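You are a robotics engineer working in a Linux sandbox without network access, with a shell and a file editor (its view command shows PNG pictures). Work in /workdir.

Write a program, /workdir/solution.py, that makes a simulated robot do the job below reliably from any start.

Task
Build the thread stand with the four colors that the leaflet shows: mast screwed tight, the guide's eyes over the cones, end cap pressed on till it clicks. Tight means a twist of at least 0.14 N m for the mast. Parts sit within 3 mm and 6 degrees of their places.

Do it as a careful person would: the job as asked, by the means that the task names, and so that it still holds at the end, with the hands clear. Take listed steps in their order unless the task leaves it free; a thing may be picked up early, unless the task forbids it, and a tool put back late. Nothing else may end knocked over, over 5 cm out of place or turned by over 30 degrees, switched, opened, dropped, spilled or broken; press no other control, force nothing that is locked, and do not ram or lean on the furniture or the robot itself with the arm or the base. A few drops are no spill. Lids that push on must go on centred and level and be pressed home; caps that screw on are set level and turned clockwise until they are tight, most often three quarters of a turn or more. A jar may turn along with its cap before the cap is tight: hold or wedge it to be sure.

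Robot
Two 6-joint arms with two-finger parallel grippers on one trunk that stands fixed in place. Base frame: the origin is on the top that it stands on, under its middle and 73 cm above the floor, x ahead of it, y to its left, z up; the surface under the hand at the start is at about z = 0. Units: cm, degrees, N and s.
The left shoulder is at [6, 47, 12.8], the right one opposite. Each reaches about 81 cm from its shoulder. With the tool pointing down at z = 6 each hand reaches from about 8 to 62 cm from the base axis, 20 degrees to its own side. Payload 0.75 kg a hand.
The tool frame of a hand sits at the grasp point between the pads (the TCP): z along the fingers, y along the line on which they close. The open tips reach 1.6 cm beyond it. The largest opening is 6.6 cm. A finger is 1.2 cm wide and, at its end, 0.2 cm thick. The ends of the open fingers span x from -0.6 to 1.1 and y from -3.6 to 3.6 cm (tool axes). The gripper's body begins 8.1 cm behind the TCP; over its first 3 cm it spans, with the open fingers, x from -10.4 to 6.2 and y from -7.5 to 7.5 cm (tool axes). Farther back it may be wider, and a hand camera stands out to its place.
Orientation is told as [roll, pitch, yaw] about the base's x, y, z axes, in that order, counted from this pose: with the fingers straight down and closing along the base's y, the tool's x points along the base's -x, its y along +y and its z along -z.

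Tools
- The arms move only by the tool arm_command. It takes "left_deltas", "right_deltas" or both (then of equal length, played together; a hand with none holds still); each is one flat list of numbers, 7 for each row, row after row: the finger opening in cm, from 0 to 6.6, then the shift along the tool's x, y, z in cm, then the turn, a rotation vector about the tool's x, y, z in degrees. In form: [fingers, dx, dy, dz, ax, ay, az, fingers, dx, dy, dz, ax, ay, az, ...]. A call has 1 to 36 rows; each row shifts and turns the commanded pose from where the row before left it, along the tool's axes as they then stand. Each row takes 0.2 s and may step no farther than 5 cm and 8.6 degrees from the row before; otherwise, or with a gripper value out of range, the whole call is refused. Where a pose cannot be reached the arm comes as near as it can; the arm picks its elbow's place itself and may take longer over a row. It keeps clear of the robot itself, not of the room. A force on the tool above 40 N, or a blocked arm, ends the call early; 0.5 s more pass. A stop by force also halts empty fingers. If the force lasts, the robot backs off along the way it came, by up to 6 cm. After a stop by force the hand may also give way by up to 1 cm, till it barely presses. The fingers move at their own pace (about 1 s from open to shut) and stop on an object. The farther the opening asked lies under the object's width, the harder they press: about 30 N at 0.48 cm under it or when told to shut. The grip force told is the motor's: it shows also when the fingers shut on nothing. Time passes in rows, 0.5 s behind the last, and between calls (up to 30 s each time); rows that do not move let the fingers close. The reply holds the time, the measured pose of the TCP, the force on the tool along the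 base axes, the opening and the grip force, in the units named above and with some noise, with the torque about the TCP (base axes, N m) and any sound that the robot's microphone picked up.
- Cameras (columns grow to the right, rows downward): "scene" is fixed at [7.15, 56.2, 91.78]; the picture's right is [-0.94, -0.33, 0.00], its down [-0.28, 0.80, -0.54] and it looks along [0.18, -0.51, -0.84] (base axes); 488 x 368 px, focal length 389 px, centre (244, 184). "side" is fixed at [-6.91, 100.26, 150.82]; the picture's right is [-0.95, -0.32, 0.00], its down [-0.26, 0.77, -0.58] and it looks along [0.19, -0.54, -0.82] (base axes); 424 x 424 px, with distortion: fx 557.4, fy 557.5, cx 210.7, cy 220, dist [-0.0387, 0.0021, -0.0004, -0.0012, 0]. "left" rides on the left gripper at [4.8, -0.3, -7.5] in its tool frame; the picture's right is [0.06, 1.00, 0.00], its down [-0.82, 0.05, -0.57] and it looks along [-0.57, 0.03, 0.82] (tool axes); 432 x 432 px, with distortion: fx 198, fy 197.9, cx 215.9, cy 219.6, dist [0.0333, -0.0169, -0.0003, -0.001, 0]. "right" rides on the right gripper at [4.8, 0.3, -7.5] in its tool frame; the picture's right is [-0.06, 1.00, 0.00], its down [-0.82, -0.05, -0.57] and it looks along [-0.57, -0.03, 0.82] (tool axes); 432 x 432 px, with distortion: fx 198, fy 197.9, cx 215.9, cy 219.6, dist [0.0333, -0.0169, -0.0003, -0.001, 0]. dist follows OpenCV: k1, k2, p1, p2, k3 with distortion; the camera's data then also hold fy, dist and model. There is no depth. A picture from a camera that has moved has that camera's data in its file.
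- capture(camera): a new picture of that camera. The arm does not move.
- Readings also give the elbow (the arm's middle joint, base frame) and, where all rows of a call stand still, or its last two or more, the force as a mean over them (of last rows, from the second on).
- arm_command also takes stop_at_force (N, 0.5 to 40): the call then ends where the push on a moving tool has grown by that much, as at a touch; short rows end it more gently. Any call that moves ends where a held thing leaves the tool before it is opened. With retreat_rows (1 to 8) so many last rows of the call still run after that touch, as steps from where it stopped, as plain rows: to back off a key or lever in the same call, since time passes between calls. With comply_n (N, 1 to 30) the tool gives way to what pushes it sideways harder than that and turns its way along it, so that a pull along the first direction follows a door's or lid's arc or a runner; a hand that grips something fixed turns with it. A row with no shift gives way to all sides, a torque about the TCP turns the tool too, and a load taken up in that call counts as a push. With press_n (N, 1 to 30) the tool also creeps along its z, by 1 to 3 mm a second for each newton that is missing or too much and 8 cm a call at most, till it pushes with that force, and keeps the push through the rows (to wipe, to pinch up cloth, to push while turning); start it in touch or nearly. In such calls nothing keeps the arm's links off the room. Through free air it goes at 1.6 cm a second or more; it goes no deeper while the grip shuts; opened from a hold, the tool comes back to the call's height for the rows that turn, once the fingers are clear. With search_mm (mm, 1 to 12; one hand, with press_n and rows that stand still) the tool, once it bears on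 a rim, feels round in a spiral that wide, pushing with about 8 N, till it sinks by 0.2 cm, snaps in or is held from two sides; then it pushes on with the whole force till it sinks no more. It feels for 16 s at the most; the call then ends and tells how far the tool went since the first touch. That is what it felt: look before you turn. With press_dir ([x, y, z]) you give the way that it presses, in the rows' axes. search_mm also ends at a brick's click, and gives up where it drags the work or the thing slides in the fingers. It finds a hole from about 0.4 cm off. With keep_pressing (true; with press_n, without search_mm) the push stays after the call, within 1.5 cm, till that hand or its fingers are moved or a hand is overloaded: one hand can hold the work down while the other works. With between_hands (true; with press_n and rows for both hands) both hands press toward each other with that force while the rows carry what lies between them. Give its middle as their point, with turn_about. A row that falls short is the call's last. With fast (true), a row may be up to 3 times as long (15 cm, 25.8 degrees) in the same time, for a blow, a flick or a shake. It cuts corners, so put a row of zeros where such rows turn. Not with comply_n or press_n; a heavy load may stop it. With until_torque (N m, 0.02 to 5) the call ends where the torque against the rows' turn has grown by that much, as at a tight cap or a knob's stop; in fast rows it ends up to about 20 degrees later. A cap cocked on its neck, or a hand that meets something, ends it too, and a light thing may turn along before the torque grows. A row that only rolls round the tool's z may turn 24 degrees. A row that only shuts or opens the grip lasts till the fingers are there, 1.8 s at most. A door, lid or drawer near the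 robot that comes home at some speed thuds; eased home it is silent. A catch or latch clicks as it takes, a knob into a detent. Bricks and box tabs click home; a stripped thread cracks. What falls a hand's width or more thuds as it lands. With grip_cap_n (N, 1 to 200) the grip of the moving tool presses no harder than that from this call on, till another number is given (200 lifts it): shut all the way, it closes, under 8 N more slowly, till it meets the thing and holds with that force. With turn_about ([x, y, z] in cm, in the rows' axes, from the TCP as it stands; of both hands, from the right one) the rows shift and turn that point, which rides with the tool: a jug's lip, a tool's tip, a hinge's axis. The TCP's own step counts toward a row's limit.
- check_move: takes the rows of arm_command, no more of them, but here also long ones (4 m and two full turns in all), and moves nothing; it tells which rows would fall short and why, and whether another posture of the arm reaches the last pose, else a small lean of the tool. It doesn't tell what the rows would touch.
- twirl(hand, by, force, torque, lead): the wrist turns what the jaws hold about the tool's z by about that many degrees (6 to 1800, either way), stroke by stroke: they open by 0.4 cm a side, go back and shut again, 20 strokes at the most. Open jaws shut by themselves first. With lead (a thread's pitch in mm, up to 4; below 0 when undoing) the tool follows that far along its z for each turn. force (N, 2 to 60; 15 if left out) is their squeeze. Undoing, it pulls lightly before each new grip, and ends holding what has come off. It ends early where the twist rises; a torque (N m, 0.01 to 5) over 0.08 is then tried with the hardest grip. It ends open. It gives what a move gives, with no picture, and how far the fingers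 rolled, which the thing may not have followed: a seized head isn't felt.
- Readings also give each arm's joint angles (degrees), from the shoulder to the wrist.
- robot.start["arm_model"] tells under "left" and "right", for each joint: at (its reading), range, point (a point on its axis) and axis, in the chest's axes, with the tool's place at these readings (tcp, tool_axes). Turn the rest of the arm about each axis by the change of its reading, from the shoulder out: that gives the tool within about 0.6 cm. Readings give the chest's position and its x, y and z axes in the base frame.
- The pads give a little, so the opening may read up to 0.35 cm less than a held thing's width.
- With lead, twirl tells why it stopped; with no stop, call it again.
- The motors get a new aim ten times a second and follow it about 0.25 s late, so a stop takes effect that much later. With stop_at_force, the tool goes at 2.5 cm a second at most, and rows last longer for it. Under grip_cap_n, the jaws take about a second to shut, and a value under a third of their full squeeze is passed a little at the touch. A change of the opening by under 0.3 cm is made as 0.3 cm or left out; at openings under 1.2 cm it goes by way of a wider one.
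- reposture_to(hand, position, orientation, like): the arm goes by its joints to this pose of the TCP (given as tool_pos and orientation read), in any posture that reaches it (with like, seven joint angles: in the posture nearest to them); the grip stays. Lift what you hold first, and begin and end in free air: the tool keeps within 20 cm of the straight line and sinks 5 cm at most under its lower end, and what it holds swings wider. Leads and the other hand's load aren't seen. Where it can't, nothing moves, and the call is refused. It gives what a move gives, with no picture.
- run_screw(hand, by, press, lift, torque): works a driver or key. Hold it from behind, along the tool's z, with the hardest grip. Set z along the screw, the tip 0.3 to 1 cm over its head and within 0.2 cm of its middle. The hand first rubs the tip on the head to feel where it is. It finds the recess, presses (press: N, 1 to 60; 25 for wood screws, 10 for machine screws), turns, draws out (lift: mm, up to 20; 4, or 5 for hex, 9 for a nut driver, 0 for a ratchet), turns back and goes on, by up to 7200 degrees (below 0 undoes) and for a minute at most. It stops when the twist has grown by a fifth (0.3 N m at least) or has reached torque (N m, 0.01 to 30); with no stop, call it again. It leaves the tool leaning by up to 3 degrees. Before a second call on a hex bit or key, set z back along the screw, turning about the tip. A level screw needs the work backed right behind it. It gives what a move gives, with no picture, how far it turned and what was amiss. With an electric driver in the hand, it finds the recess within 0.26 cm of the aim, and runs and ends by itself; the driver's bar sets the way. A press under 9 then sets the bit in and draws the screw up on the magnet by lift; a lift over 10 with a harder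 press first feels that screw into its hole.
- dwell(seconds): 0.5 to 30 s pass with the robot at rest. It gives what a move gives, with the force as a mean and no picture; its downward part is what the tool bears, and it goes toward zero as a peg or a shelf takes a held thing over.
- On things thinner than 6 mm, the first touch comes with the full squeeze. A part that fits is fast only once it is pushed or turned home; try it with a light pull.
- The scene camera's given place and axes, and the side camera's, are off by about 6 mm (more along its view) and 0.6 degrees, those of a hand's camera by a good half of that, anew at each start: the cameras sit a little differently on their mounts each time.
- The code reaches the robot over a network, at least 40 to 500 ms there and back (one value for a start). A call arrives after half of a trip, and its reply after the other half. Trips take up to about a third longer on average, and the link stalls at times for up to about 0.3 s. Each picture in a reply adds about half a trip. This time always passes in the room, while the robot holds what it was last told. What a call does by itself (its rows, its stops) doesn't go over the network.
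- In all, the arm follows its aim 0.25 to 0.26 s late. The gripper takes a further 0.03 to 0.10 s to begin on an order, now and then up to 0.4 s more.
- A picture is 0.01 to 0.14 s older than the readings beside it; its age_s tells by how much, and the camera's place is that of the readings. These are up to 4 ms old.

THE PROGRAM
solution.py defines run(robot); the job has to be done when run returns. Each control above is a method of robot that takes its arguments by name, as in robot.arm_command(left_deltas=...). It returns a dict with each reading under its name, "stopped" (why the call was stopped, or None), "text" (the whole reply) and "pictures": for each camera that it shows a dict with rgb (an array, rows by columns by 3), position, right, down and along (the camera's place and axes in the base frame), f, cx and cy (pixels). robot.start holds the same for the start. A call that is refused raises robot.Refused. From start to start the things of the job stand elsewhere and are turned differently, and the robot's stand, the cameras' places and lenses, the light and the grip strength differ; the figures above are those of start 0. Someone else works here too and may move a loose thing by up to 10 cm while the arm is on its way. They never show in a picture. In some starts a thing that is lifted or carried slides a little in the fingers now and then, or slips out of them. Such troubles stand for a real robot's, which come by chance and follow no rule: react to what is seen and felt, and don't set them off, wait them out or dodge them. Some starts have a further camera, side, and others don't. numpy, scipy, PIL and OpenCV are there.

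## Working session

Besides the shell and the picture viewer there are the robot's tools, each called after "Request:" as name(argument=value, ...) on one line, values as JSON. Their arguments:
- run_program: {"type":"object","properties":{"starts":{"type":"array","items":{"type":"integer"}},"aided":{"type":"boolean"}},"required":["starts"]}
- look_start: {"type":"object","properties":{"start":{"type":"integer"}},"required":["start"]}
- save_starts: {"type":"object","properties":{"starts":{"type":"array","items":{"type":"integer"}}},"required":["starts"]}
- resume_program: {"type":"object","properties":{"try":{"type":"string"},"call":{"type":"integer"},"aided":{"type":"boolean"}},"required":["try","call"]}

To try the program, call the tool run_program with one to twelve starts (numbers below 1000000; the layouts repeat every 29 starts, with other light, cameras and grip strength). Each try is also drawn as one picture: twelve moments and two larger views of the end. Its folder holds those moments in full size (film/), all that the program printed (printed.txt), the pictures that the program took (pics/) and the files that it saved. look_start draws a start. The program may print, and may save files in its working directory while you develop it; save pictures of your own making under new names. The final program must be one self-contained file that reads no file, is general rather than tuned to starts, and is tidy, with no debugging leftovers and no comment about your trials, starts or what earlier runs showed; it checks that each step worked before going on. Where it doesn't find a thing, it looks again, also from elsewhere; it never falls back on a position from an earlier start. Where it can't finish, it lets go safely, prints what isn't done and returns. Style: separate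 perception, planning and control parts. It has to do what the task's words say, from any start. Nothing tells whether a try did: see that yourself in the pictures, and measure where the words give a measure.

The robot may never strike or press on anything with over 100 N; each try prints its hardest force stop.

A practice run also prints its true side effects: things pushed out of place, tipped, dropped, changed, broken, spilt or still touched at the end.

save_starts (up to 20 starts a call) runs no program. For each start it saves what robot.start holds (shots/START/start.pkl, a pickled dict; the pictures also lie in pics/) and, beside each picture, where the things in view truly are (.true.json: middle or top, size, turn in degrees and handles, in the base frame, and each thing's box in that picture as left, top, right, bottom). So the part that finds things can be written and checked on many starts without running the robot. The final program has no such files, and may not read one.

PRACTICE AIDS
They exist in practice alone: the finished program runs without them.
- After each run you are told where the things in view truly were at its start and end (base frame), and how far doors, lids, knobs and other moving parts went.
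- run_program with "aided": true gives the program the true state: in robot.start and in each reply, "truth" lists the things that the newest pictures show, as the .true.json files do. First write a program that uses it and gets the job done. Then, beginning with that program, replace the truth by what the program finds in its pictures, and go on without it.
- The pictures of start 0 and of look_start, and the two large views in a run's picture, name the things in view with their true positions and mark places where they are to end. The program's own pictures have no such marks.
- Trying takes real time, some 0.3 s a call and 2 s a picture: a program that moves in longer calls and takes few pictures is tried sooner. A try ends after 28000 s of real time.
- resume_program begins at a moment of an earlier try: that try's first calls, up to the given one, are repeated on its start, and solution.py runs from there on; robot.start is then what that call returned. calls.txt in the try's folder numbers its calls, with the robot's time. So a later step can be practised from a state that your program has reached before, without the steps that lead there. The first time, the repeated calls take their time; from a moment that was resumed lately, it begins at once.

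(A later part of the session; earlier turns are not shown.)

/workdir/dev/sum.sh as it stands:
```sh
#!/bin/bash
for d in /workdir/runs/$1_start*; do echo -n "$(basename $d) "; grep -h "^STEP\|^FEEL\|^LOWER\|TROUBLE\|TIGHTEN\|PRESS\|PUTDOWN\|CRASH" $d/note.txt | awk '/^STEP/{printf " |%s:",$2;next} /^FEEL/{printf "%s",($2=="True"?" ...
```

Request:
run_program(starts=[21,7,14,24,25,1,8,13])

```text
start 21: the program ran to its end; ended at 720 s after 479 calls; force stops 0; side effects: none; picture: runs/033_start21/film.png
truly, at the start (base frame, cm): cone stand base middle [29.8, -3.0, 4.8], turned -90.0 degrees; cone holder middle [26.0, 19.0, 3.0], turned -90.0 degrees; cone holder middle [39.1, 27.7, 3.0], turned -1.0 degrees; cone holder middle [34.6, 16.8, 3.0], turned -1.0 degrees; cone holder middle [45.0, 37.2, 3.0], turned 126.0 degrees; blue thread cone middle [43.5, -28.2, 6.1], turned 54.0 degrees; white thread cone middle [26.0, -24.5, 6.1], turned -90.0 degrees; black thread cone middle [39.4, -37.4, 6.1], turned 13.0 degrees; beige thread cone middle [35.0, -24.5, 6.1], turned -90.0 degrees; thread guide middle [43.9, -4.5, 1.6], turned 96.0 degrees; mast middle [27.0, 36.8, 13.8], turned -90.0 degrees; end cap middle [32.9, 40.5, 1.9], turned -107.0 degrees; green work board middle [34.5, -3.0, 0.5], turned -90.0 degrees; red thread cone middle [26.0, -33.5, 6.1], turned -90.0 degrees; leaflet middle [60.9, 10.8, 13.3], turned -90.0 degrees; peg block middle [27.0, 36.8, 2.5], turned -90.0 degrees
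truly, at the end (base frame, cm): cone stand base middle [29.8, -3.0, 4.8], turned -90.0 degrees; cone holder middle [27.4, -6.7, 4.6], turned -95.0 degrees; cone holder middle [27.3, 8.3, 4.6], turned -28.0 degrees; cone holder middle [27.3, 0.8, 4.6], turned -36.0 degrees; cone holder middle [27.3, -14.2, 4.6], turned -25.0 degrees; blue thread cone middle [27.3, 8.5, 8.1], turned -28.0 degrees; white thread cone middle [27.2, 0.8, 8.1], turned -84.0 degrees; black thread cone middle [27.4, -6.6, 8.1], turned 50.0 degrees; beige thread cone middle [27.2, -14.2, 8.1], turned -77.0 degrees; thread guide middle [30.7, -3.0, 24.4], turned -91.0 degrees; mast middle [33.5, -3.0, 15.0], turned -120.0 degrees; end cap middle [33.5, -3.0, 26.1], turned -34.0 degrees; red thread cone middle [26.0, -33.5, 6.1], turned -90.0 degrees; peg block middle [27.0, 36.8, 2.5], turned -90.0 degrees
The leaflet shows: blue, white, black, beige
The thread stand is built.

start 7: the program ran to its end; ended at 1133 s after 758 calls; force stops 0; side effects: none; picture: runs/033_start7/film.png
truly, at the start (base frame, cm): cone stand base middle [23.4, -0.5, 4.6], turned 130.0 degrees; cone holder middle [34.1, 29.3, 3.0], turned 51.0 degrees; cone holder middle [35.3, 48.0, 2.7], turned -73.0 degrees; cone holder middle [34.3, 21.2, 3.0], turned -3.0 degrees; cone holder middle [44.5, 42.9, 3.0], turned -34.0 degrees; blue thread cone middle [45.9, -24.8, 6.1], turned -13.0 degrees; white thread cone middle [31.3, -40.4, 6.1], turned -1.0 degrees; black thread cone middle [40.0, -37.7, 6.1], turned -162.0 degrees; beige thread cone middle [35.7, -19.8, 6.1], turned -89.0 degrees; thread guide middle [44.4, 23.1, 1.6], turned 91.0 degrees; mast middle [27.1, 41.4, 13.8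], turned -89.0 degrees; end cap middle [33.1, 39.1, 1.9], turned -123.0 degrees; red thread cone middle [26.8, -28.9, 6.1], turned -89.0 degrees; green work board middle [35.0, 1.7, 0.5], turned -89.0 degrees; leaflet middle [61.9, 15.3, 13.3], turned -85.0 degrees; peg block middle [27.1, 41.4, 2.5], turned -89.0 degrees
truly, at the end (base frame, cm): cone stand base middle [22.6, -0.4, 4.5], turned 130.0 degrees; cone holder middle [26.9, -1.6, 4.4], turned 9.0 degrees; cone holder middle [17.3, 9.8, 4.1], turned -159.0 degrees; cone holder middle [31.7, -7.4, 4.6], turned -27.0 degrees; cone holder middle [22.1, 4.1, 4.3], turned -106.0 degrees; blue thread cone middle [31.6, -7.5, 8.2], turned 18.0 degrees; white thread cone middle [26.7, -1.6, 8.0], turned 74.0 degrees; black thread cone middle [21.9, 4.1, 7.8], turned -74.0 degrees; beige thread cone middle [17.1, 9.8, 7.6], turned -37.0 degrees; thread guide middle [21.2, -0.9, 24.1], turned 131.0 degrees; mast middle [19.4, -2.8, 14.6], turned -138.0 degrees; end cap middle [19.0, -2.8, 25.8], turned -1.0 degrees; red thread cone middle [26.8, -28.9, 6.1], turned -89.0 degrees; peg block middle [27.1, 41.4, 2.5], turned -89.0 degrees
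The leaflet shows: blue, white, black, beige
mast: stopped in row 3 (right hand): the held thing left the tool; the commanded pose is now the measured one
mast: stopped in row 3 (right hand): the held thing left the tool; the commanded pose is now the measured one
mast: stopped in row 3 (right hand): the held thing left the tool; the commanded pose is now the measured one
thread guide: the fingers did not close on the thread guide as they should
end cap: a end cap is no longer where it was
The thread stand is built.

start 14: the program ran to its end; ended at 857 s after 523 calls; force stops 0; side effects: none; picture: runs/033_start14/film.png
truly, at the start (base frame, cm): cone stand base middle [24.9, 0.9, 4.8], turned 100.0 degrees; cone holder middle [26.0, 24.0, 3.0], turned -90.0 degrees; cone holder middle [45.4, 35.1, 3.0], turned -23.0 degrees; cone holder middle [34.8, 24.0, 3.0], turned -90.0 degrees; cone holder middle [43.1, 46.2, 3.0], turned -159.0 degrees; blue thread cone middle [35.4, -31.2, 6.1], turned 56.0 degrees; white thread cone middle [44.8, -25.1, 6.1], turned 111.0 degrees; black thread cone middle [32.9, -51.3, 2.2], turned -7.0 degrees; beige thread cone middle [35.0, -19.5, 6.1], turned -90.0 degrees; thread guide middle [39.5, -0.3, 1.6], turned 92.0 degrees; mast middle [27.0, 41.8, 13.8], turned -90.0 degrees; end cap middle [36.5, 44.4, 1.9], turned 77.0 degrees; red thread cone middle [26.0, -28.5, 6.1], turned -90.0 degrees; green work board middle [34.5, 2.0, 0.5], turned -90.0 degrees; peg block middle [27.0, 41.8, 2.5], turned -90.0 degrees; leaflet middle [61.5, 10.6, 13.3], turned -87.0 degrees
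truly, at the end (base frame, cm): cone stand base middle [24.7, 0.8, 4.8], turned 101.0 degrees; cone holder middle [26.4, 4.9, 4.6], turned -98.0 degrees; cone holder middle [24.9, 12.2, 4.6], turned -100.0 degrees; cone holder middle [29.4, -9.7, 4.6], turned -98.0 degrees; cone holder middle [27.8, -2.4, 4.6], turned 152.0 degrees; blue thread cone middle [29.4, -9.7, 8.1], turned 14.0 degrees; white thread cone middle [27.8, -2.3, 8.1], turned 171.0 degrees; black thread cone middle [26.5, 4.8, 8.1], turned -5.0 degrees; beige thread cone middle [24.9, 12.2, 8.1], turned 5.0 degrees; thread guide middle [23.8, 0.6, 24.4], turned 102.0 degrees; mast middle [21.1, 0.0, 15.0], turned -127.0 degrees; end cap middle [21.1, 0.0, 26.1], turned 3.0 degrees; red thread cone middle [26.0, -28.5, 6.1], turned -90.0 degrees; peg block middle [27.0, 41.8, 2.5], turned -90.0 degrees
The leaflet shows: blue, white, black, beige
blue cone: stopped in row 6 (right hand): the held thing left the tool; the commanded pose is now the measured one
blue cone: the blue cone is not where it was
The thread stand is built.

start 24: the program ran to its end; ended at 971 s after 603 calls; force stops 0; side effects: none; picture: runs/033_start24/film.png
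truly, at the start (base frame, cm): cone stand base middle [29.8, 2.0, 4.8], turned -90.0 degrees; cone holder middle [44.3, 36.9, 3.0], turned -86.0 degrees; cone holder middle [26.0, 32.8, 3.0], turned -90.0 degrees; cone holder middle [35.6, 21.9, 3.0], turned 49.0 degrees; cone holder middle [36.1, 48.2, 2.7], turned 89.0 degrees; blue thread cone middle [44.4, -22.0, 6.1], turned 3.0 degrees; white thread cone middle [26.0, -19.5, 6.1], turned -90.0 degrees; black thread cone middle [38.0, -30.4, 6.1], turned 166.0 degrees; beige thread cone middle [35.0, -19.5, 6.1], turned -90.0 degrees; thread guide middle [44.1, -1.3, 1.6], turned -97.0 degrees; mast middle [27.0, 41.8, 13.8], turned -90.0 degrees; end cap middle [42.9, 44.3, 1.9], turned -25.0 degrees; green work board middle [34.5, 2.0, 0.5], turned -90.0 degrees; red thread cone middle [26.0, -28.5, 6.1], turned -90.0 degrees; leaflet middle [63.6, 17.2, 13.3], turned -90.0 degrees; peg block middle [27.0, 41.8, 2.5], turned -90.0 degrees
truly, at the end (base frame, cm): cone stand base middle [29.8, 2.0, 4.8], turned -90.0 degrees; cone holder middle [27.4, 5.8, 4.6], turned -130.0 degrees; cone holder middle [27.3, -9.2, 4.6], turned -164.0 degrees; cone holder middle [27.3, 13.2, 4.6], turned 22.0 degrees; cone holder middle [27.3, -1.7, 4.6], turned 4.0 degrees; blue thread cone middle [27.3, 13.1, 8.1], turned -57.0 degrees; white thread cone middle [27.3, 5.8, 8.1], turned 9.0 degrees; black thread cone middle [27.3, -1.6, 8.1], turned -161.0 degrees; beige thread cone middle [27.3, -9.1, 8.1], turned -73.0 degrees; thread guide middle [30.7, 2.0, 24.4], turned -90.0 degrees; mast middle [33.5, 2.0, 15.0], turned -141.0 degrees; end cap middle [33.5, 2.0, 26.1], turned -100.0 degrees; red thread cone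 middle [26.0, -28.5, 6.1], turned -90.0 degrees; peg block middle [27.0, 41.8, 2.5], turned -90.0 degrees
The leaflet shows: blue, white, black, beige
cone holder: a cone holder is no longer where it was
thread guide: the fingers did not close on the thread guide as they should
thread guide: the fingers did not close on the thread guide as they should
The thread stand is built.

start 25: the program ran to its end; ended at 729 s after 417 calls; force stops 0; side effects: none; picture: runs/033_start25/film.png
truly, at the start (base frame, cm): cone stand base middle [29.8, -3.0, 4.8], turned -90.0 degrees; cone holder middle [26.0, 19.0, 3.0], turned -90.0 degrees; cone holder middle [26.0, 27.8, 3.0], turned -90.0 degrees; cone holder middle [34.8, 19.0, 3.0], turned -90.0 degrees; cone holder middle [46.1, 32.1, 3.0], turned -156.0 degrees; blue thread cone middle [45.1, -26.0, 6.1], turned 19.0 degrees; white thread cone middle [26.0, -24.5, 6.1], turned -90.0 degrees; black thread cone middle [34.6, -44.2, 6.1], turned 62.0 degrees; beige thread cone middle [35.0, -24.5, 6.1], turned -90.0 degrees; thread guide middle [43.2, -3.0, 1.6], turned -90.0 degrees; mast middle [27.0, 36.8, 13.8], turned -90.0 degrees; end cap middle [44.9, 38.3, 1.9], turned 91.0 degrees; green work board middle [34.5, -3.0, 0.5], turned -90.0 degrees; red thread cone middle [26.0, -33.5, 6.1], turned -90.0 degrees; leaflet middle [62.4, 11.6, 13.3], turned -89.0 degrees; peg block middle [27.0, 36.8, 2.5], turned -90.0 degrees
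truly, at the end (base frame, cm): cone stand base middle [29.8, -3.0, 4.8], turned -90.0 degrees; cone holder middle [27.4, 0.8, 4.6], turned -119.0 degrees; cone holder middle [27.3, -14.2, 4.6], turned 163.0 degrees; cone holder middle [27.3, 8.3, 4.6], turned -94.0 degrees; cone holder middle [27.4, -6.7, 4.6], turned -180.0 degrees; blue thread cone middle [27.3, 8.5, 8.1], turned 15.0 degrees; white thread cone middle [27.3, 0.9, 8.1], turned -90.0 degrees; black thread cone middle [27.5, -6.7, 8.1], turned 110.0 degrees; beige thread cone middle [27.3, -14.3, 8.1], turned -73.0 degrees; thread guide middle [30.7, -2.9, 24.4], turned -91.0 degrees; mast middle [33.5, -3.0, 15.0], turned -126.0 degrees; end cap middle [33.5, -3.0, 26.1], turned 92.0 degrees; red thread cone middle [26.0, -33.5, 6.1], turned -90.0 degrees; peg block middle [27.0, 36.8, 2.5], turned -90.0 degrees
The leaflet shows: blue, white, black, beige
The thread stand is built.

start 1: the program ran to its end; ended at 693 s after 446 calls; force stops 0; side effects: none; picture: runs/033_start1/film.png
truly, at the start (base frame, cm): cone stand base middle [24.8, 3.9, 4.8], turned 70.0 degrees; cone holder middle [26.0, 24.0, 3.0], turned -90.0 degrees; cone holder middle [42.5, 42.6, 3.0], turned 160.0 degrees; cone holder middle [34.8, 24.0, 3.0], turned -90.0 degrees; cone holder middle [40.5, 33.9, 3.0], turned 105.0 degrees; blue thread cone middle [35.4, -34.8, 6.1], turned -42.0 degrees; white thread cone middle [44.3, -29.5, 6.1], turned 8.0 degrees; black thread cone middle [26.0, -37.5, 6.1], turned -90.0 degrees; beige thread cone middle [35.0, -19.5, 6.1], turned -90.0 degrees; thread guide middle [43.5, -10.1, 1.6], turned -90.0 degrees; mast middle [27.0, 41.8, 13.8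], turned -90.0 degrees; end cap middle [47.0, 26.6, 1.9], turned 23.0 degrees; green work board middle [34.5, 2.0, 0.5], turned -90.0 degrees; red thread cone middle [26.0, -28.5, 6.1], turned -90.0 degrees; leaflet middle [60.8, 16.5, 13.3], turned -87.0 degrees; peg block middle [27.0, 41.8, 2.5], turned -90.0 degrees
truly, at the end (base frame, cm): cone stand base middle [24.8, 4.0, 4.8], turned 70.0 degrees; cone holder middle [28.4, 6.7, 4.6], turned -120.0 degrees; cone holder middle [31.1, 13.6, 4.6], turned 118.0 degrees; cone holder middle [23.2, -7.4, 4.6], turned -132.0 degrees; cone holder middle [25.8, -0.4, 4.6], turned 60.0 degrees; blue thread cone middle [23.2, -7.3, 8.1], turned -21.0 degrees; white thread cone middle [25.8, -0.3, 8.1], turned 50.0 degrees; black thread cone middle [28.4, 6.8, 8.1], turned -57.0 degrees; beige thread cone middle [31.1, 13.6, 8.1], turned 40.0 degrees; thread guide middle [24.0, 4.2, 24.4], turned 69.0 degrees; mast middle [21.3, 5.3, 15.0], turned -158.0 degrees; end cap middle [21.3, 5.3, 26.1], turned 140.0 degrees; red thread cone middle [26.0, -28.4, 6.1], turned -90.0 degrees; peg block middle [27.0, 41.8, 2.5], turned -90.0 degrees
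The leaflet shows: blue, white, black, beige
blue cone: a blue cone is no longer where it was
The thread stand is built.

start 8: the program ran to its end; ended at 721 s after 409 calls; force stops 0; side effects: none; picture: runs/033_start8/film.png
truly, at the start (base frame, cm): cone stand base middle [29.8, 7.0, 4.8], turned -90.0 degrees; cone holder middle [26.0, 29.0, 3.0], turned -90.0 degrees; cone holder middle [26.0, 37.8, 3.0], turned -90.0 degrees; cone holder middle [34.8, 29.0, 3.0], turned -90.0 degrees; cone holder middle [42.6, 53.3, 2.7], turned 93.0 degrees; blue thread cone middle [40.5, -25.8, 6.1], turned -40.0 degrees; white thread cone middle [26.0, -14.5, 6.1], turned -90.0 degrees; black thread cone middle [33.1, -36.2, 6.1], turned 179.0 degrees; beige thread cone middle [35.0, -14.5, 6.1], turned -90.0 degrees; thread guide middle [43.2, 7.0, 1.6], turned -90.0 degrees; mast middle [27.0, 46.8, 13.8], turned -90.0 degrees; end cap middle [44.7, 37.6, 1.9], turned 162.0 degrees; green work board middle [34.5, 7.0, 0.5], turned -90.0 degrees; peg block middle [27.0, 46.8, 2.5], turned -90.0 degrees; red thread cone middle [26.0, -23.5, 6.1], turned -90.0 degrees; leaflet middle [61.9, 18.8, 13.3], turned -87.0 degrees
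truly, at the end (base frame, cm): cone stand base middle [29.8, 7.0, 4.8], turned -90.0 degrees; cone holder middle [27.4, 18.3, 4.6], turned -85.0 degrees; cone holder middle [27.3, -4.1, 4.6], turned 162.0 degrees; cone holder middle [27.4, 10.8, 4.6], turned -120.0 degrees; cone holder middle [27.3, 3.3, 4.6], turned 13.0 degrees; blue thread cone middle [27.3, 18.3, 8.1], turned 60.0 degrees; white thread cone middle [27.4, 10.8, 8.1], turned 13.0 degrees; black thread cone middle [27.3, 3.4, 8.1], turned -136.0 degrees; beige thread cone middle [27.3, -4.1, 8.1], turned -75.0 degrees; thread guide middle [30.7, 7.1, 24.4], turned -90.0 degrees; mast middle [33.5, 7.0, 15.0], turned -133.0 degrees; end cap middle [33.5, 7.0, 26.1], turned 74.0 degrees; red thread cone middle [26.0, -23.5, 6.1], turned -90.0 degrees; peg block middle [27.0, 46.8, 2.5], turned -90.0 degrees; green work board middle [34.5, 7.0, 0.5], turned -90.0 degrees
The leaflet shows: blue, white, black, beige
The thread stand is built.

start 13: the program ran to its end; ended at 764 s after 499 calls; force stops 0; side effects: none; picture: runs/033_start13/film.png
truly, at the start (base frame, cm): cone stand base middle [25.6, 3.4, 4.8], turned 89.0 degrees; cone holder middle [44.6, 40.1, 3.0], turned 54.0 degrees; cone holder middle [34.7, 33.1, 3.0], turned 126.0 degrees; cone holder middle [34.8, 24.0, 3.0], turned -90.0 degrees; cone holder middle [35.0, 42.0, 3.0], turned 81.0 degrees; blue thread cone middle [33.2, -50.8, 2.2], turned -153.0 degrees; white thread cone middle [26.0, -19.5, 6.1], turned -90.0 degrees; black thread cone middle [45.6, -25.0, 6.1], turned 73.0 degrees; beige thread cone middle [35.0, -19.5, 6.1], turned -90.0 degrees; thread guide middle [43.2, 2.0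, 1.6], turned -90.0 degrees; mast middle [27.0, 41.8, 13.8], turned -90.0 degrees; end cap middle [44.0, 31.1, 1.9], turned -81.0 degrees; green work board middle [34.5, 2.0, 0.5], turned -90.0 degrees; red thread cone middle [26.0, -28.5, 6.1], turned -90.0 degrees; peg block middle [27.0, 41.8, 2.5], turned -90.0 degrees; leaflet middle [63.3, 9.2, 13.3], turned -89.0 degrees
truly, at the end (base frame, cm): cone stand base middle [25.4, 3.4, 4.8], turned 88.0 degrees; cone holder middle [27.8, -0.4, 4.6], turned 2.0 degrees; cone holder middle [28.0, 7.0, 4.6], turned 87.0 degrees; cone holder middle [27.6, -7.9, 4.6], turned -115.0 degrees; cone holder middle [28.1, 14.6, 4.6], turned -52.0 degrees; blue thread cone middle [27.6, -7.9, 8.1], turned 80.0 degrees; white thread cone middle [27.8, -0.4, 8.1], turned -78.0 degrees; black thread cone middle [28.0, 6.9, 8.1], turned 127.0 degrees; beige thread cone middle [28.2, 14.7, 8.1], turned -22.0 degrees; thread guide middle [24.5, 3.5, 24.4], turned 89.0 degrees; mast middle [21.7, 3.5, 15.0], turned -138.0 degrees; end cap middle [21.7, 3.5, 26.1], turned 156.0 degrees; red thread cone middle [26.0, -28.5, 6.1], turned -90.0 degrees; peg block middle [27.0, 41.8, 2.5], turned -90.0 degrees
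The leaflet shows: blue, white, black, beige
cone holder: a cone holder is no longer where it was
The thread stand is built.
```

```bash
cd /workdir && dev/sum.sh 033; grep -v "^  #" runs/033_start7/note.txt | awk '/^STEP 8/{p=1} p' | cut -c1-170 | grep -v "^settled\|^travelled" | head -120
```

```text
033_start1  |0:+ |1:+ |2:+ |3:+ |4:!+ |5:+ |6:-+ |7:>+ |8:-+TT |9:>+ |10:+PT CALLS 446 MB 267 cpu 72.53
      1 TROUBLE a blue cone is no longer where it was ['pick', 'look', 'check']
033_start13  |0:---+ |1:--+ |2:+L+ |3:!+ |4:>+ |5:+ |6:>+ |7:>+ |8:+TT |9:>+ |10:+PT CALLS 499 MB 269 cpu 67.81
      1 TROUBLE a cone holder is no longer where it was ['pick', 'look', 'check']
033_start14  |0:-+ |1:+ |2:+ |3:+ |4:!>!>+ |5:+ |6:>+ |7:>+ |8:+TT |9:>-+ |10:+PT CALLS 523 MB 266 cpu 83.72
      1 TROUBLE stopped in row 6 (right hand): the held thing left the tool; the commanded pose is now the measured on
      1 TROUBLE the blue cone is not where it was ['persist', 'do', 'fit', 'pick']
033_start21  |0:+ |1:+ |2:+ |3:>+ |4:+ |5:-+ |6:+ |7:+ |8:--+TT |9:>+ |10:+PT CALLS 479 MB 357 cpu 58.79
033_start24  |0:!+ |1:+ |2:+ |3:+ |4:-+ |5:+ |6:+ |7:+ |8:---------+TT |9:>!!+ |10:+PT CALLS 603 MB 267 cpu 60.96
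      1 TROUBLE a cone holder is no longer where it was ['pick', 'look', 'check']
      2 TROUBLE the fingers did not close on the thread guide as they should ['persist', 'do', 'fit', 'pick']
033_start25  |0:+ |1:+ |2:+ |3:>+ |4:+ |5:+ |6:+ |7:+ |8:-+TT |9:>+ |10:+PT CALLS 417 MB 267 cpu 57.98
033_start7  |0:-+ |1:+ |2:+ |3:+ |4:+ |5:+ |6:+ |7:+ |8:----+TFTF!!!TT |9:>!+ |10:!+PF>+PT CALLS 758 MB 267 cpu 79.8
      3 TROUBLE stopped in row 3 (right hand): the held thing left the tool; the commanded pose is now the measured on
      1 TROUBLE the fingers did not close on the thread guide as they should ['persist', 'do', 'fit', 'pick']
      1 TROUBLE a end cap is no longer where it was ['pick', 'look', 'check']
033_start8  |0:+ |1:+ |2:+ |3:+ |4:>+ |5:---+ |6:+ |7:+ |8:+TT |9:>+ |10:+PT CALLS 409 MB 266 cpu 56.06
STEP 8 mast MB 267
PICK mast left lean 15 p[27.69 41.07  2.58] t0.2/-107 y0.2 q [ 16. -36. 124.   0.  77.  -1.]
 travelled right [-0.27 -0.46  0.53]
 travelled left [-0.02  0.28  0.06]
 refit mast v59 1 p[27.61 41.19  2.56] t0.3/-39 y0.2 moved [-0.08  0.11 -0.02] 0.96/77 
 settled 0 [-0.09 -0.15  0.14]
 load v60 slid [-0.05 -0.28  0.02] turned [-0.88 -0.32  0.21] 0.99/73   g2.50
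INSERT left q [75. 25. 56. -2. 86.  5.]
 travelled left [ 0.   -0.09 -0.35]
 load v61 slid [-0.06 -0.02  0.01] turned [-0.04  0.01  0.01] 0.85/64   g2.50
 refit base v61 1 p[23.79 -0.61  0.63] t2.1/-175 y129.8 moved [-0.05  0.05  0.01] 0.99/79 
FEEL False off [-0.01  0.06] h [0.57 0.54 0.4  0.11 0.11 0.1  0.09 0.12 0.12 0.1 ] side [0.23 0.16 0.05 0.09 0.09 0.08 0.28 0.06 0.07 0.11] Fz 4.2
 load v62 slid [ 0.02  0.01 -0.06] turned [ 0.   -0.79 -0.01] 0.88/64   g2.50
 refit base v62 1 p[23.78 -0.62  0.64] t2.1/-175 y129.8 moved [-0.01 -0.01  0.  ] 0.97/76 
AIMED [ 0.   -0.04  0.  ]
FEEL False off [ 0.01 -0.13] h [0.66 0.53 0.33 0.31 0.32 0.2  0.18 0.15 0.15 0.14 0.14 0.14 0.14] side [0.13 0.11 0.12 0.12 0.23 0.07 0.14 0.07 0.07 0.07 0.34 0.13 0.05] 
 load v63 slid [-0.    0.01  0.  ] turned [-0.04  0.11  0.01] 0.85/62   g2.50
 refit base v63 1 p[23.78 -0.61  0.64] t2.1/-175 y129.8 moved [-0.    0.01  0.01] 0.98/80 
FEEL False off [ 0.1  -0.21] h [0.99 0.81 0.42 0.37 0.17 0.15 0.15 0.14 0.11 0.11 0.13 0.13 0.12 0.12] side [0.03 0.04 0.27 0.12 0.4  0.14 0.12 0.16 0.09 0.1  0.17 0.28 0
 load v64 slid [ 0.   -0.03 -0.02] turned [ 0.02 -0.42 -0.01] 0.85/62   g2.50
 refit base v64 1 p[23.77 -0.61  0.65] t2.1/-175 y129.8 moved [-0.02  0.    0.  ] 0.98/80 
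FEEL False off [-0.08  0.16] h [0.95 0.55 0.48 0.35 0.26 0.19 0.12 0.11 0.1  0.13 0.13 0.11] side [0.31 0.33 0.1  0.1  0.23 0.14 0.3  0.23 0.04 0.19 0.18 0.08] Fz 4.3
 load v65 slid [0.02 0.03 0.04] turned [ 0.31  0.44 -0.06] 0.85/63   g2.50
 refit base v65 1 p[23.79 -0.62  0.64] t2.1/-175 y129.9 moved [ 0.02 -0.01 -0.  ] 0.98/80 
FEEL True off [ 0.04 -0.08] h [ 0.55  0.4   0.38  0.34  0.34  0.31  0.19  0.03  0.02 -0.17 -0.35 -0.54] side [0.1  0.07 0.08 0.24 0.1  0.02 0.1  0.08 0.06 0.09 0.09 0.11]
 load v66 slid [0.01 0.01 0.02] turned [-0.22  0.15  0.05] 0.80/59   g2.50
LOWER True [0.11 0.38 0.02] F [  4.  -14.1   4.5]
THREAD [  3.72   0.15 -79.5 ] [ 0.08 -0.12 -0.03] [-0.21 -0.14  0.07]
 refit mast v67 1 p[20.97 -2.92  3.86] t1.8/-178 y-52.3 moved [ 0.18  0.12 -0.01] 0.93/79 
 refit base v67 1 p[23.84 -0.67  0.64] t2.1/-174 y130.2 moved [ 0.05 -0.05 -0.  ] 0.99/98 
SEATED mast p[ 0.06 -0.21 -0.01] t0.3/-100 y177.5
SCREW
 travelled left [-0.14  0.34  0.36]
 travelled right [ 0.17  0.04 -0.82]
 refit base v68 1 p[23.78 -0.68  0.63] t2.1/-174 y130.1 moved [-0.05 -0.02 -0.01] 0.95/98 
 refit mast v68 1 p[20.81 -3.14  3.92] t2.4/138 y-52.4 moved [-0.11 -0.21  0.08] 0.95/42 
 settled 0 [-0.1  -0.04  0.13]
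 settled 2 [-0.04 -0.01  0.09]
TEXT stopped in row 12 (right hand): the torque grew by the amount asked; the commanded pose is now the measured one
 settled 2 [ 0.   -0.04  0.18]
TIGHTEN False right [ 0.12 -0.01  0.06] lean 2.0
 settled 1 [0.06 0.05 0.05]
TEXT stopped in row 12 (right hand): the torque grew by the amount asked; the commanded pose is now the measured one
 settled 2 [ 0.05 -0.11 -0.09]
TIGHTEN False right [ 0.32 -0.09  0.1 ] lean 2.22
 settled 0 [-0.09  0.07  0.08]
 settled 3 [ 0.02 -0.08 -0.05]
 settled 1 [-0.01  0.04 -0.03]
TEXT stopped in row 36 (right hand): the torque grew by the amount asked; the commanded pose is now the measured one
 settled 2 [-0.01  0.06  0.2 ]
TEXT stopped in row 3 (right hand): the held thing left the tool; the commanded pose is now the measured one
TROUBLE stopped in row 3 (right hand): the held thing left the tool; the commanded pose is now the measured one ['outer', 'screw', 'outer', 'tighten', 'send']
SURVEY 0
 travelled right [-0.35 -0.09  0.38]
 travelled left [ 0.3  -0.37 -0.59]
 travelled right [ 0.05  0.14 -0.76]
 refit base v70 5 p[23.66 -0.6   0.62] t2.1/-174 y130.3 moved [-0.13  0.09 -0.02] 0.98/355 
 refit peg block v77 7 p[27.7  41.2   0.89] t0.0/41 y0.1 moved [ 0.09  0.05 -0.02] 0.95/380 
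 refit red cone v78 7 p[ 26.92 -29.08   0.93] t0.0/114 y-0.0 moved [0.   0.03 0.02] 0.96/520 
 refit thread guide v73 7 p[42.05 22.76  0.9 ] t0.0/5 y90.3 moved [ 0.06  0.02 -0.01] 0.66/577 0.66/580 
 refit end cap v77 7 p[33.71 38.92  0.9 ] t0.0/-112 y0.0 moved [ 0.1   0.05 -0.  ] 0.96/120 
STOCK 15 board [35.32  1.44  0.21] 
   leaflet p[52.22 14.13 -0.  ] t0.0/69 y4.5 
   base p[23.66 -0.6   0.62] t2.1/-174 y130.3 
   peg block p[27.7  41.2   0.89] t0.0/41 y0.1 
   red cone p[ 26.92 -29.08   0.93] t0.0/114 y-0.0 
   thread guide p[42.05 22.76  0.9 ] t0.0/5 y90.3 
   end cap p[33.71 38.92  0.9 ] t0.0/-112 y0.0 
   cone holder p[32.84 -7.65  2.5 ] t1.9/161 y-23.6 
   cone holder p[27.97 -1.89  2.49] t1.7/-178 y-37.1 
   cone holder p[23.13  3.92  2.31] t1.6/175 y-71.4 
   cone holder p[18.3   9.62  2.17] t1.4/-178 y-86.9 
   blue cone p[32.87 -7.57  2.93] t2.0/-176 y33.6 
   white cone p[27.97 -1.75  2.86] t1.9/-175 y74.0 
   black cone p[23.1   3.91  2.59] t2.1/-176 y86.6 
   beige cone p[18.28  9.55  2.41] t1.9/175 y52.6 
   mast p[20.69 -3.06  3.91] t2.4/138 y-52.2
SEATED mast p[-0.03  0.    0.07] t1.8/-51 y177.5
SCREW
 travelled left [-0.38  0.21  0.35]
 travelled right [-0.06  0.09  0.11]
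 refit base v85 1 p[23.66 -0.58  0.61] t2.1/-174 y130.3 moved [ 0.    0.01 -0.01] 0.98/107 
 refit mast v85 1 p[20.68 -3.12  3.93] t2.7/136 y-52.2 moved [-0.01 -0.07  0.03] 0.90/38 
 settled 0 [-0.1  -0.06 -0.16]
TEXT stopped in row 3 (right hand): the torque grew by the amount asked; the commanded pose is now the measured one
 settled 0 [-0.01 -0.04  0.04]
TEXT stopped in row 3 (right hand): the held thing left the tool; the commanded pose is now the measured one
TROUBLE stopped in row 3 (right hand): the held thing left the tool; the commanded pose is now the measured one ['outer', 'screw', 'outer', 'tighten', 'send']
SURVEY 1
 travelled right [-0.6  -0.18  0.36]
 travelled left [ 0.33 -0.2  -0.63]
 travelled right [ 0.4   0.03 -0.81]
 refit base v87 3 p[23.52 -0.63  0.6 ] t2.1/-174 y130.8 moved [-0.14 -0.04 -0.01] 0.99/235 
 refit peg block v94 6 p[27.68 41.2   0.87] t0.0/17 y0.2 moved [-0.01  0.01 -0.01] 0.95/355 
 refit red cone v93 7 p[ 26.93 -29.08   0.92] t0.0/115 y-0.0 moved [ 0.01 -0.   -0.  ] 0.96/536 
 refit thread guide v90 6 p[42.07 22.78  0.9 ] t0.0/7 y90.3 moved [ 0.02  0.02 -0.  ] 0.65/517 0.76/616 
 refit end cap v94 7 p[33.7  38.92  0.9 ] t0.0/-76 y0.0 moved [-0. -0. -0.] 0.99/137 
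STOCK 15 board [35.32  1.44  0.21] 
   leaflet p[52.22 14.13 -0.  ] t0.0/69 y4.5 
   base p[23.52 -0.63  0.6 ] t2.1/-174 y130.8 
   peg block p[27.68 41.2   0.87] t0.0/17 y0.2 
   red cone p[ 26.93 -29.08   0.92] t0.0/115 y-0.0 
   thread guide p[42.07 22.78  0.9 ] t0.0/7 y90.3 
   end cap p[33.7  38.92  0.9 ] t0.0/-76 y0.0 
   cone holder p[32.76 -7.59  2.48] t1.9/162 y-23.0 
   cone holder p[27.84 -1.88  2.47] t1.7/-177 y-36.6 
   cone holder p[22.95  3.88  2.29] t1.6/175 y-70.8 
   cone holder p[18.06  9.54  2.15] t1.4/-178 y-86.3 
   blue cone p[32.8  -7.51  2.91] t2.0/-175 y34.2 
   white cone p[27.84 -1.74  2.84] t1.9/-175 y74.5 
   black cone p[22.92  3.87  2.58] t2.1/-176 y87.1 
   beige cone p[18.05  9.47  2.4 ] t1.9/175 y53.2 
   mast p[20.56 -3.19  3.92] t2.7/136 y-51.7
SEATED mast p[-0.08  0.06  0.1 ] t2.1/-46 y177.6
SCREW
 travelled left [-0.42  0.19  0.34]
 travelled right [0.04 0.11 0.18]
 refit base v102 1 p[23.52 -0.6   0.59] t2.1/-174 y130.8 moved [ 0.01  0.03 -0.01] 0.98/105 
 refit mast v102 1 p[20.56 -3.14  3.91] t2.3/140 y-51.6 moved [-0.01  0.03  0.  ] 0.91/39 
 settled 1 [-0.04  0.02  0.01]
```

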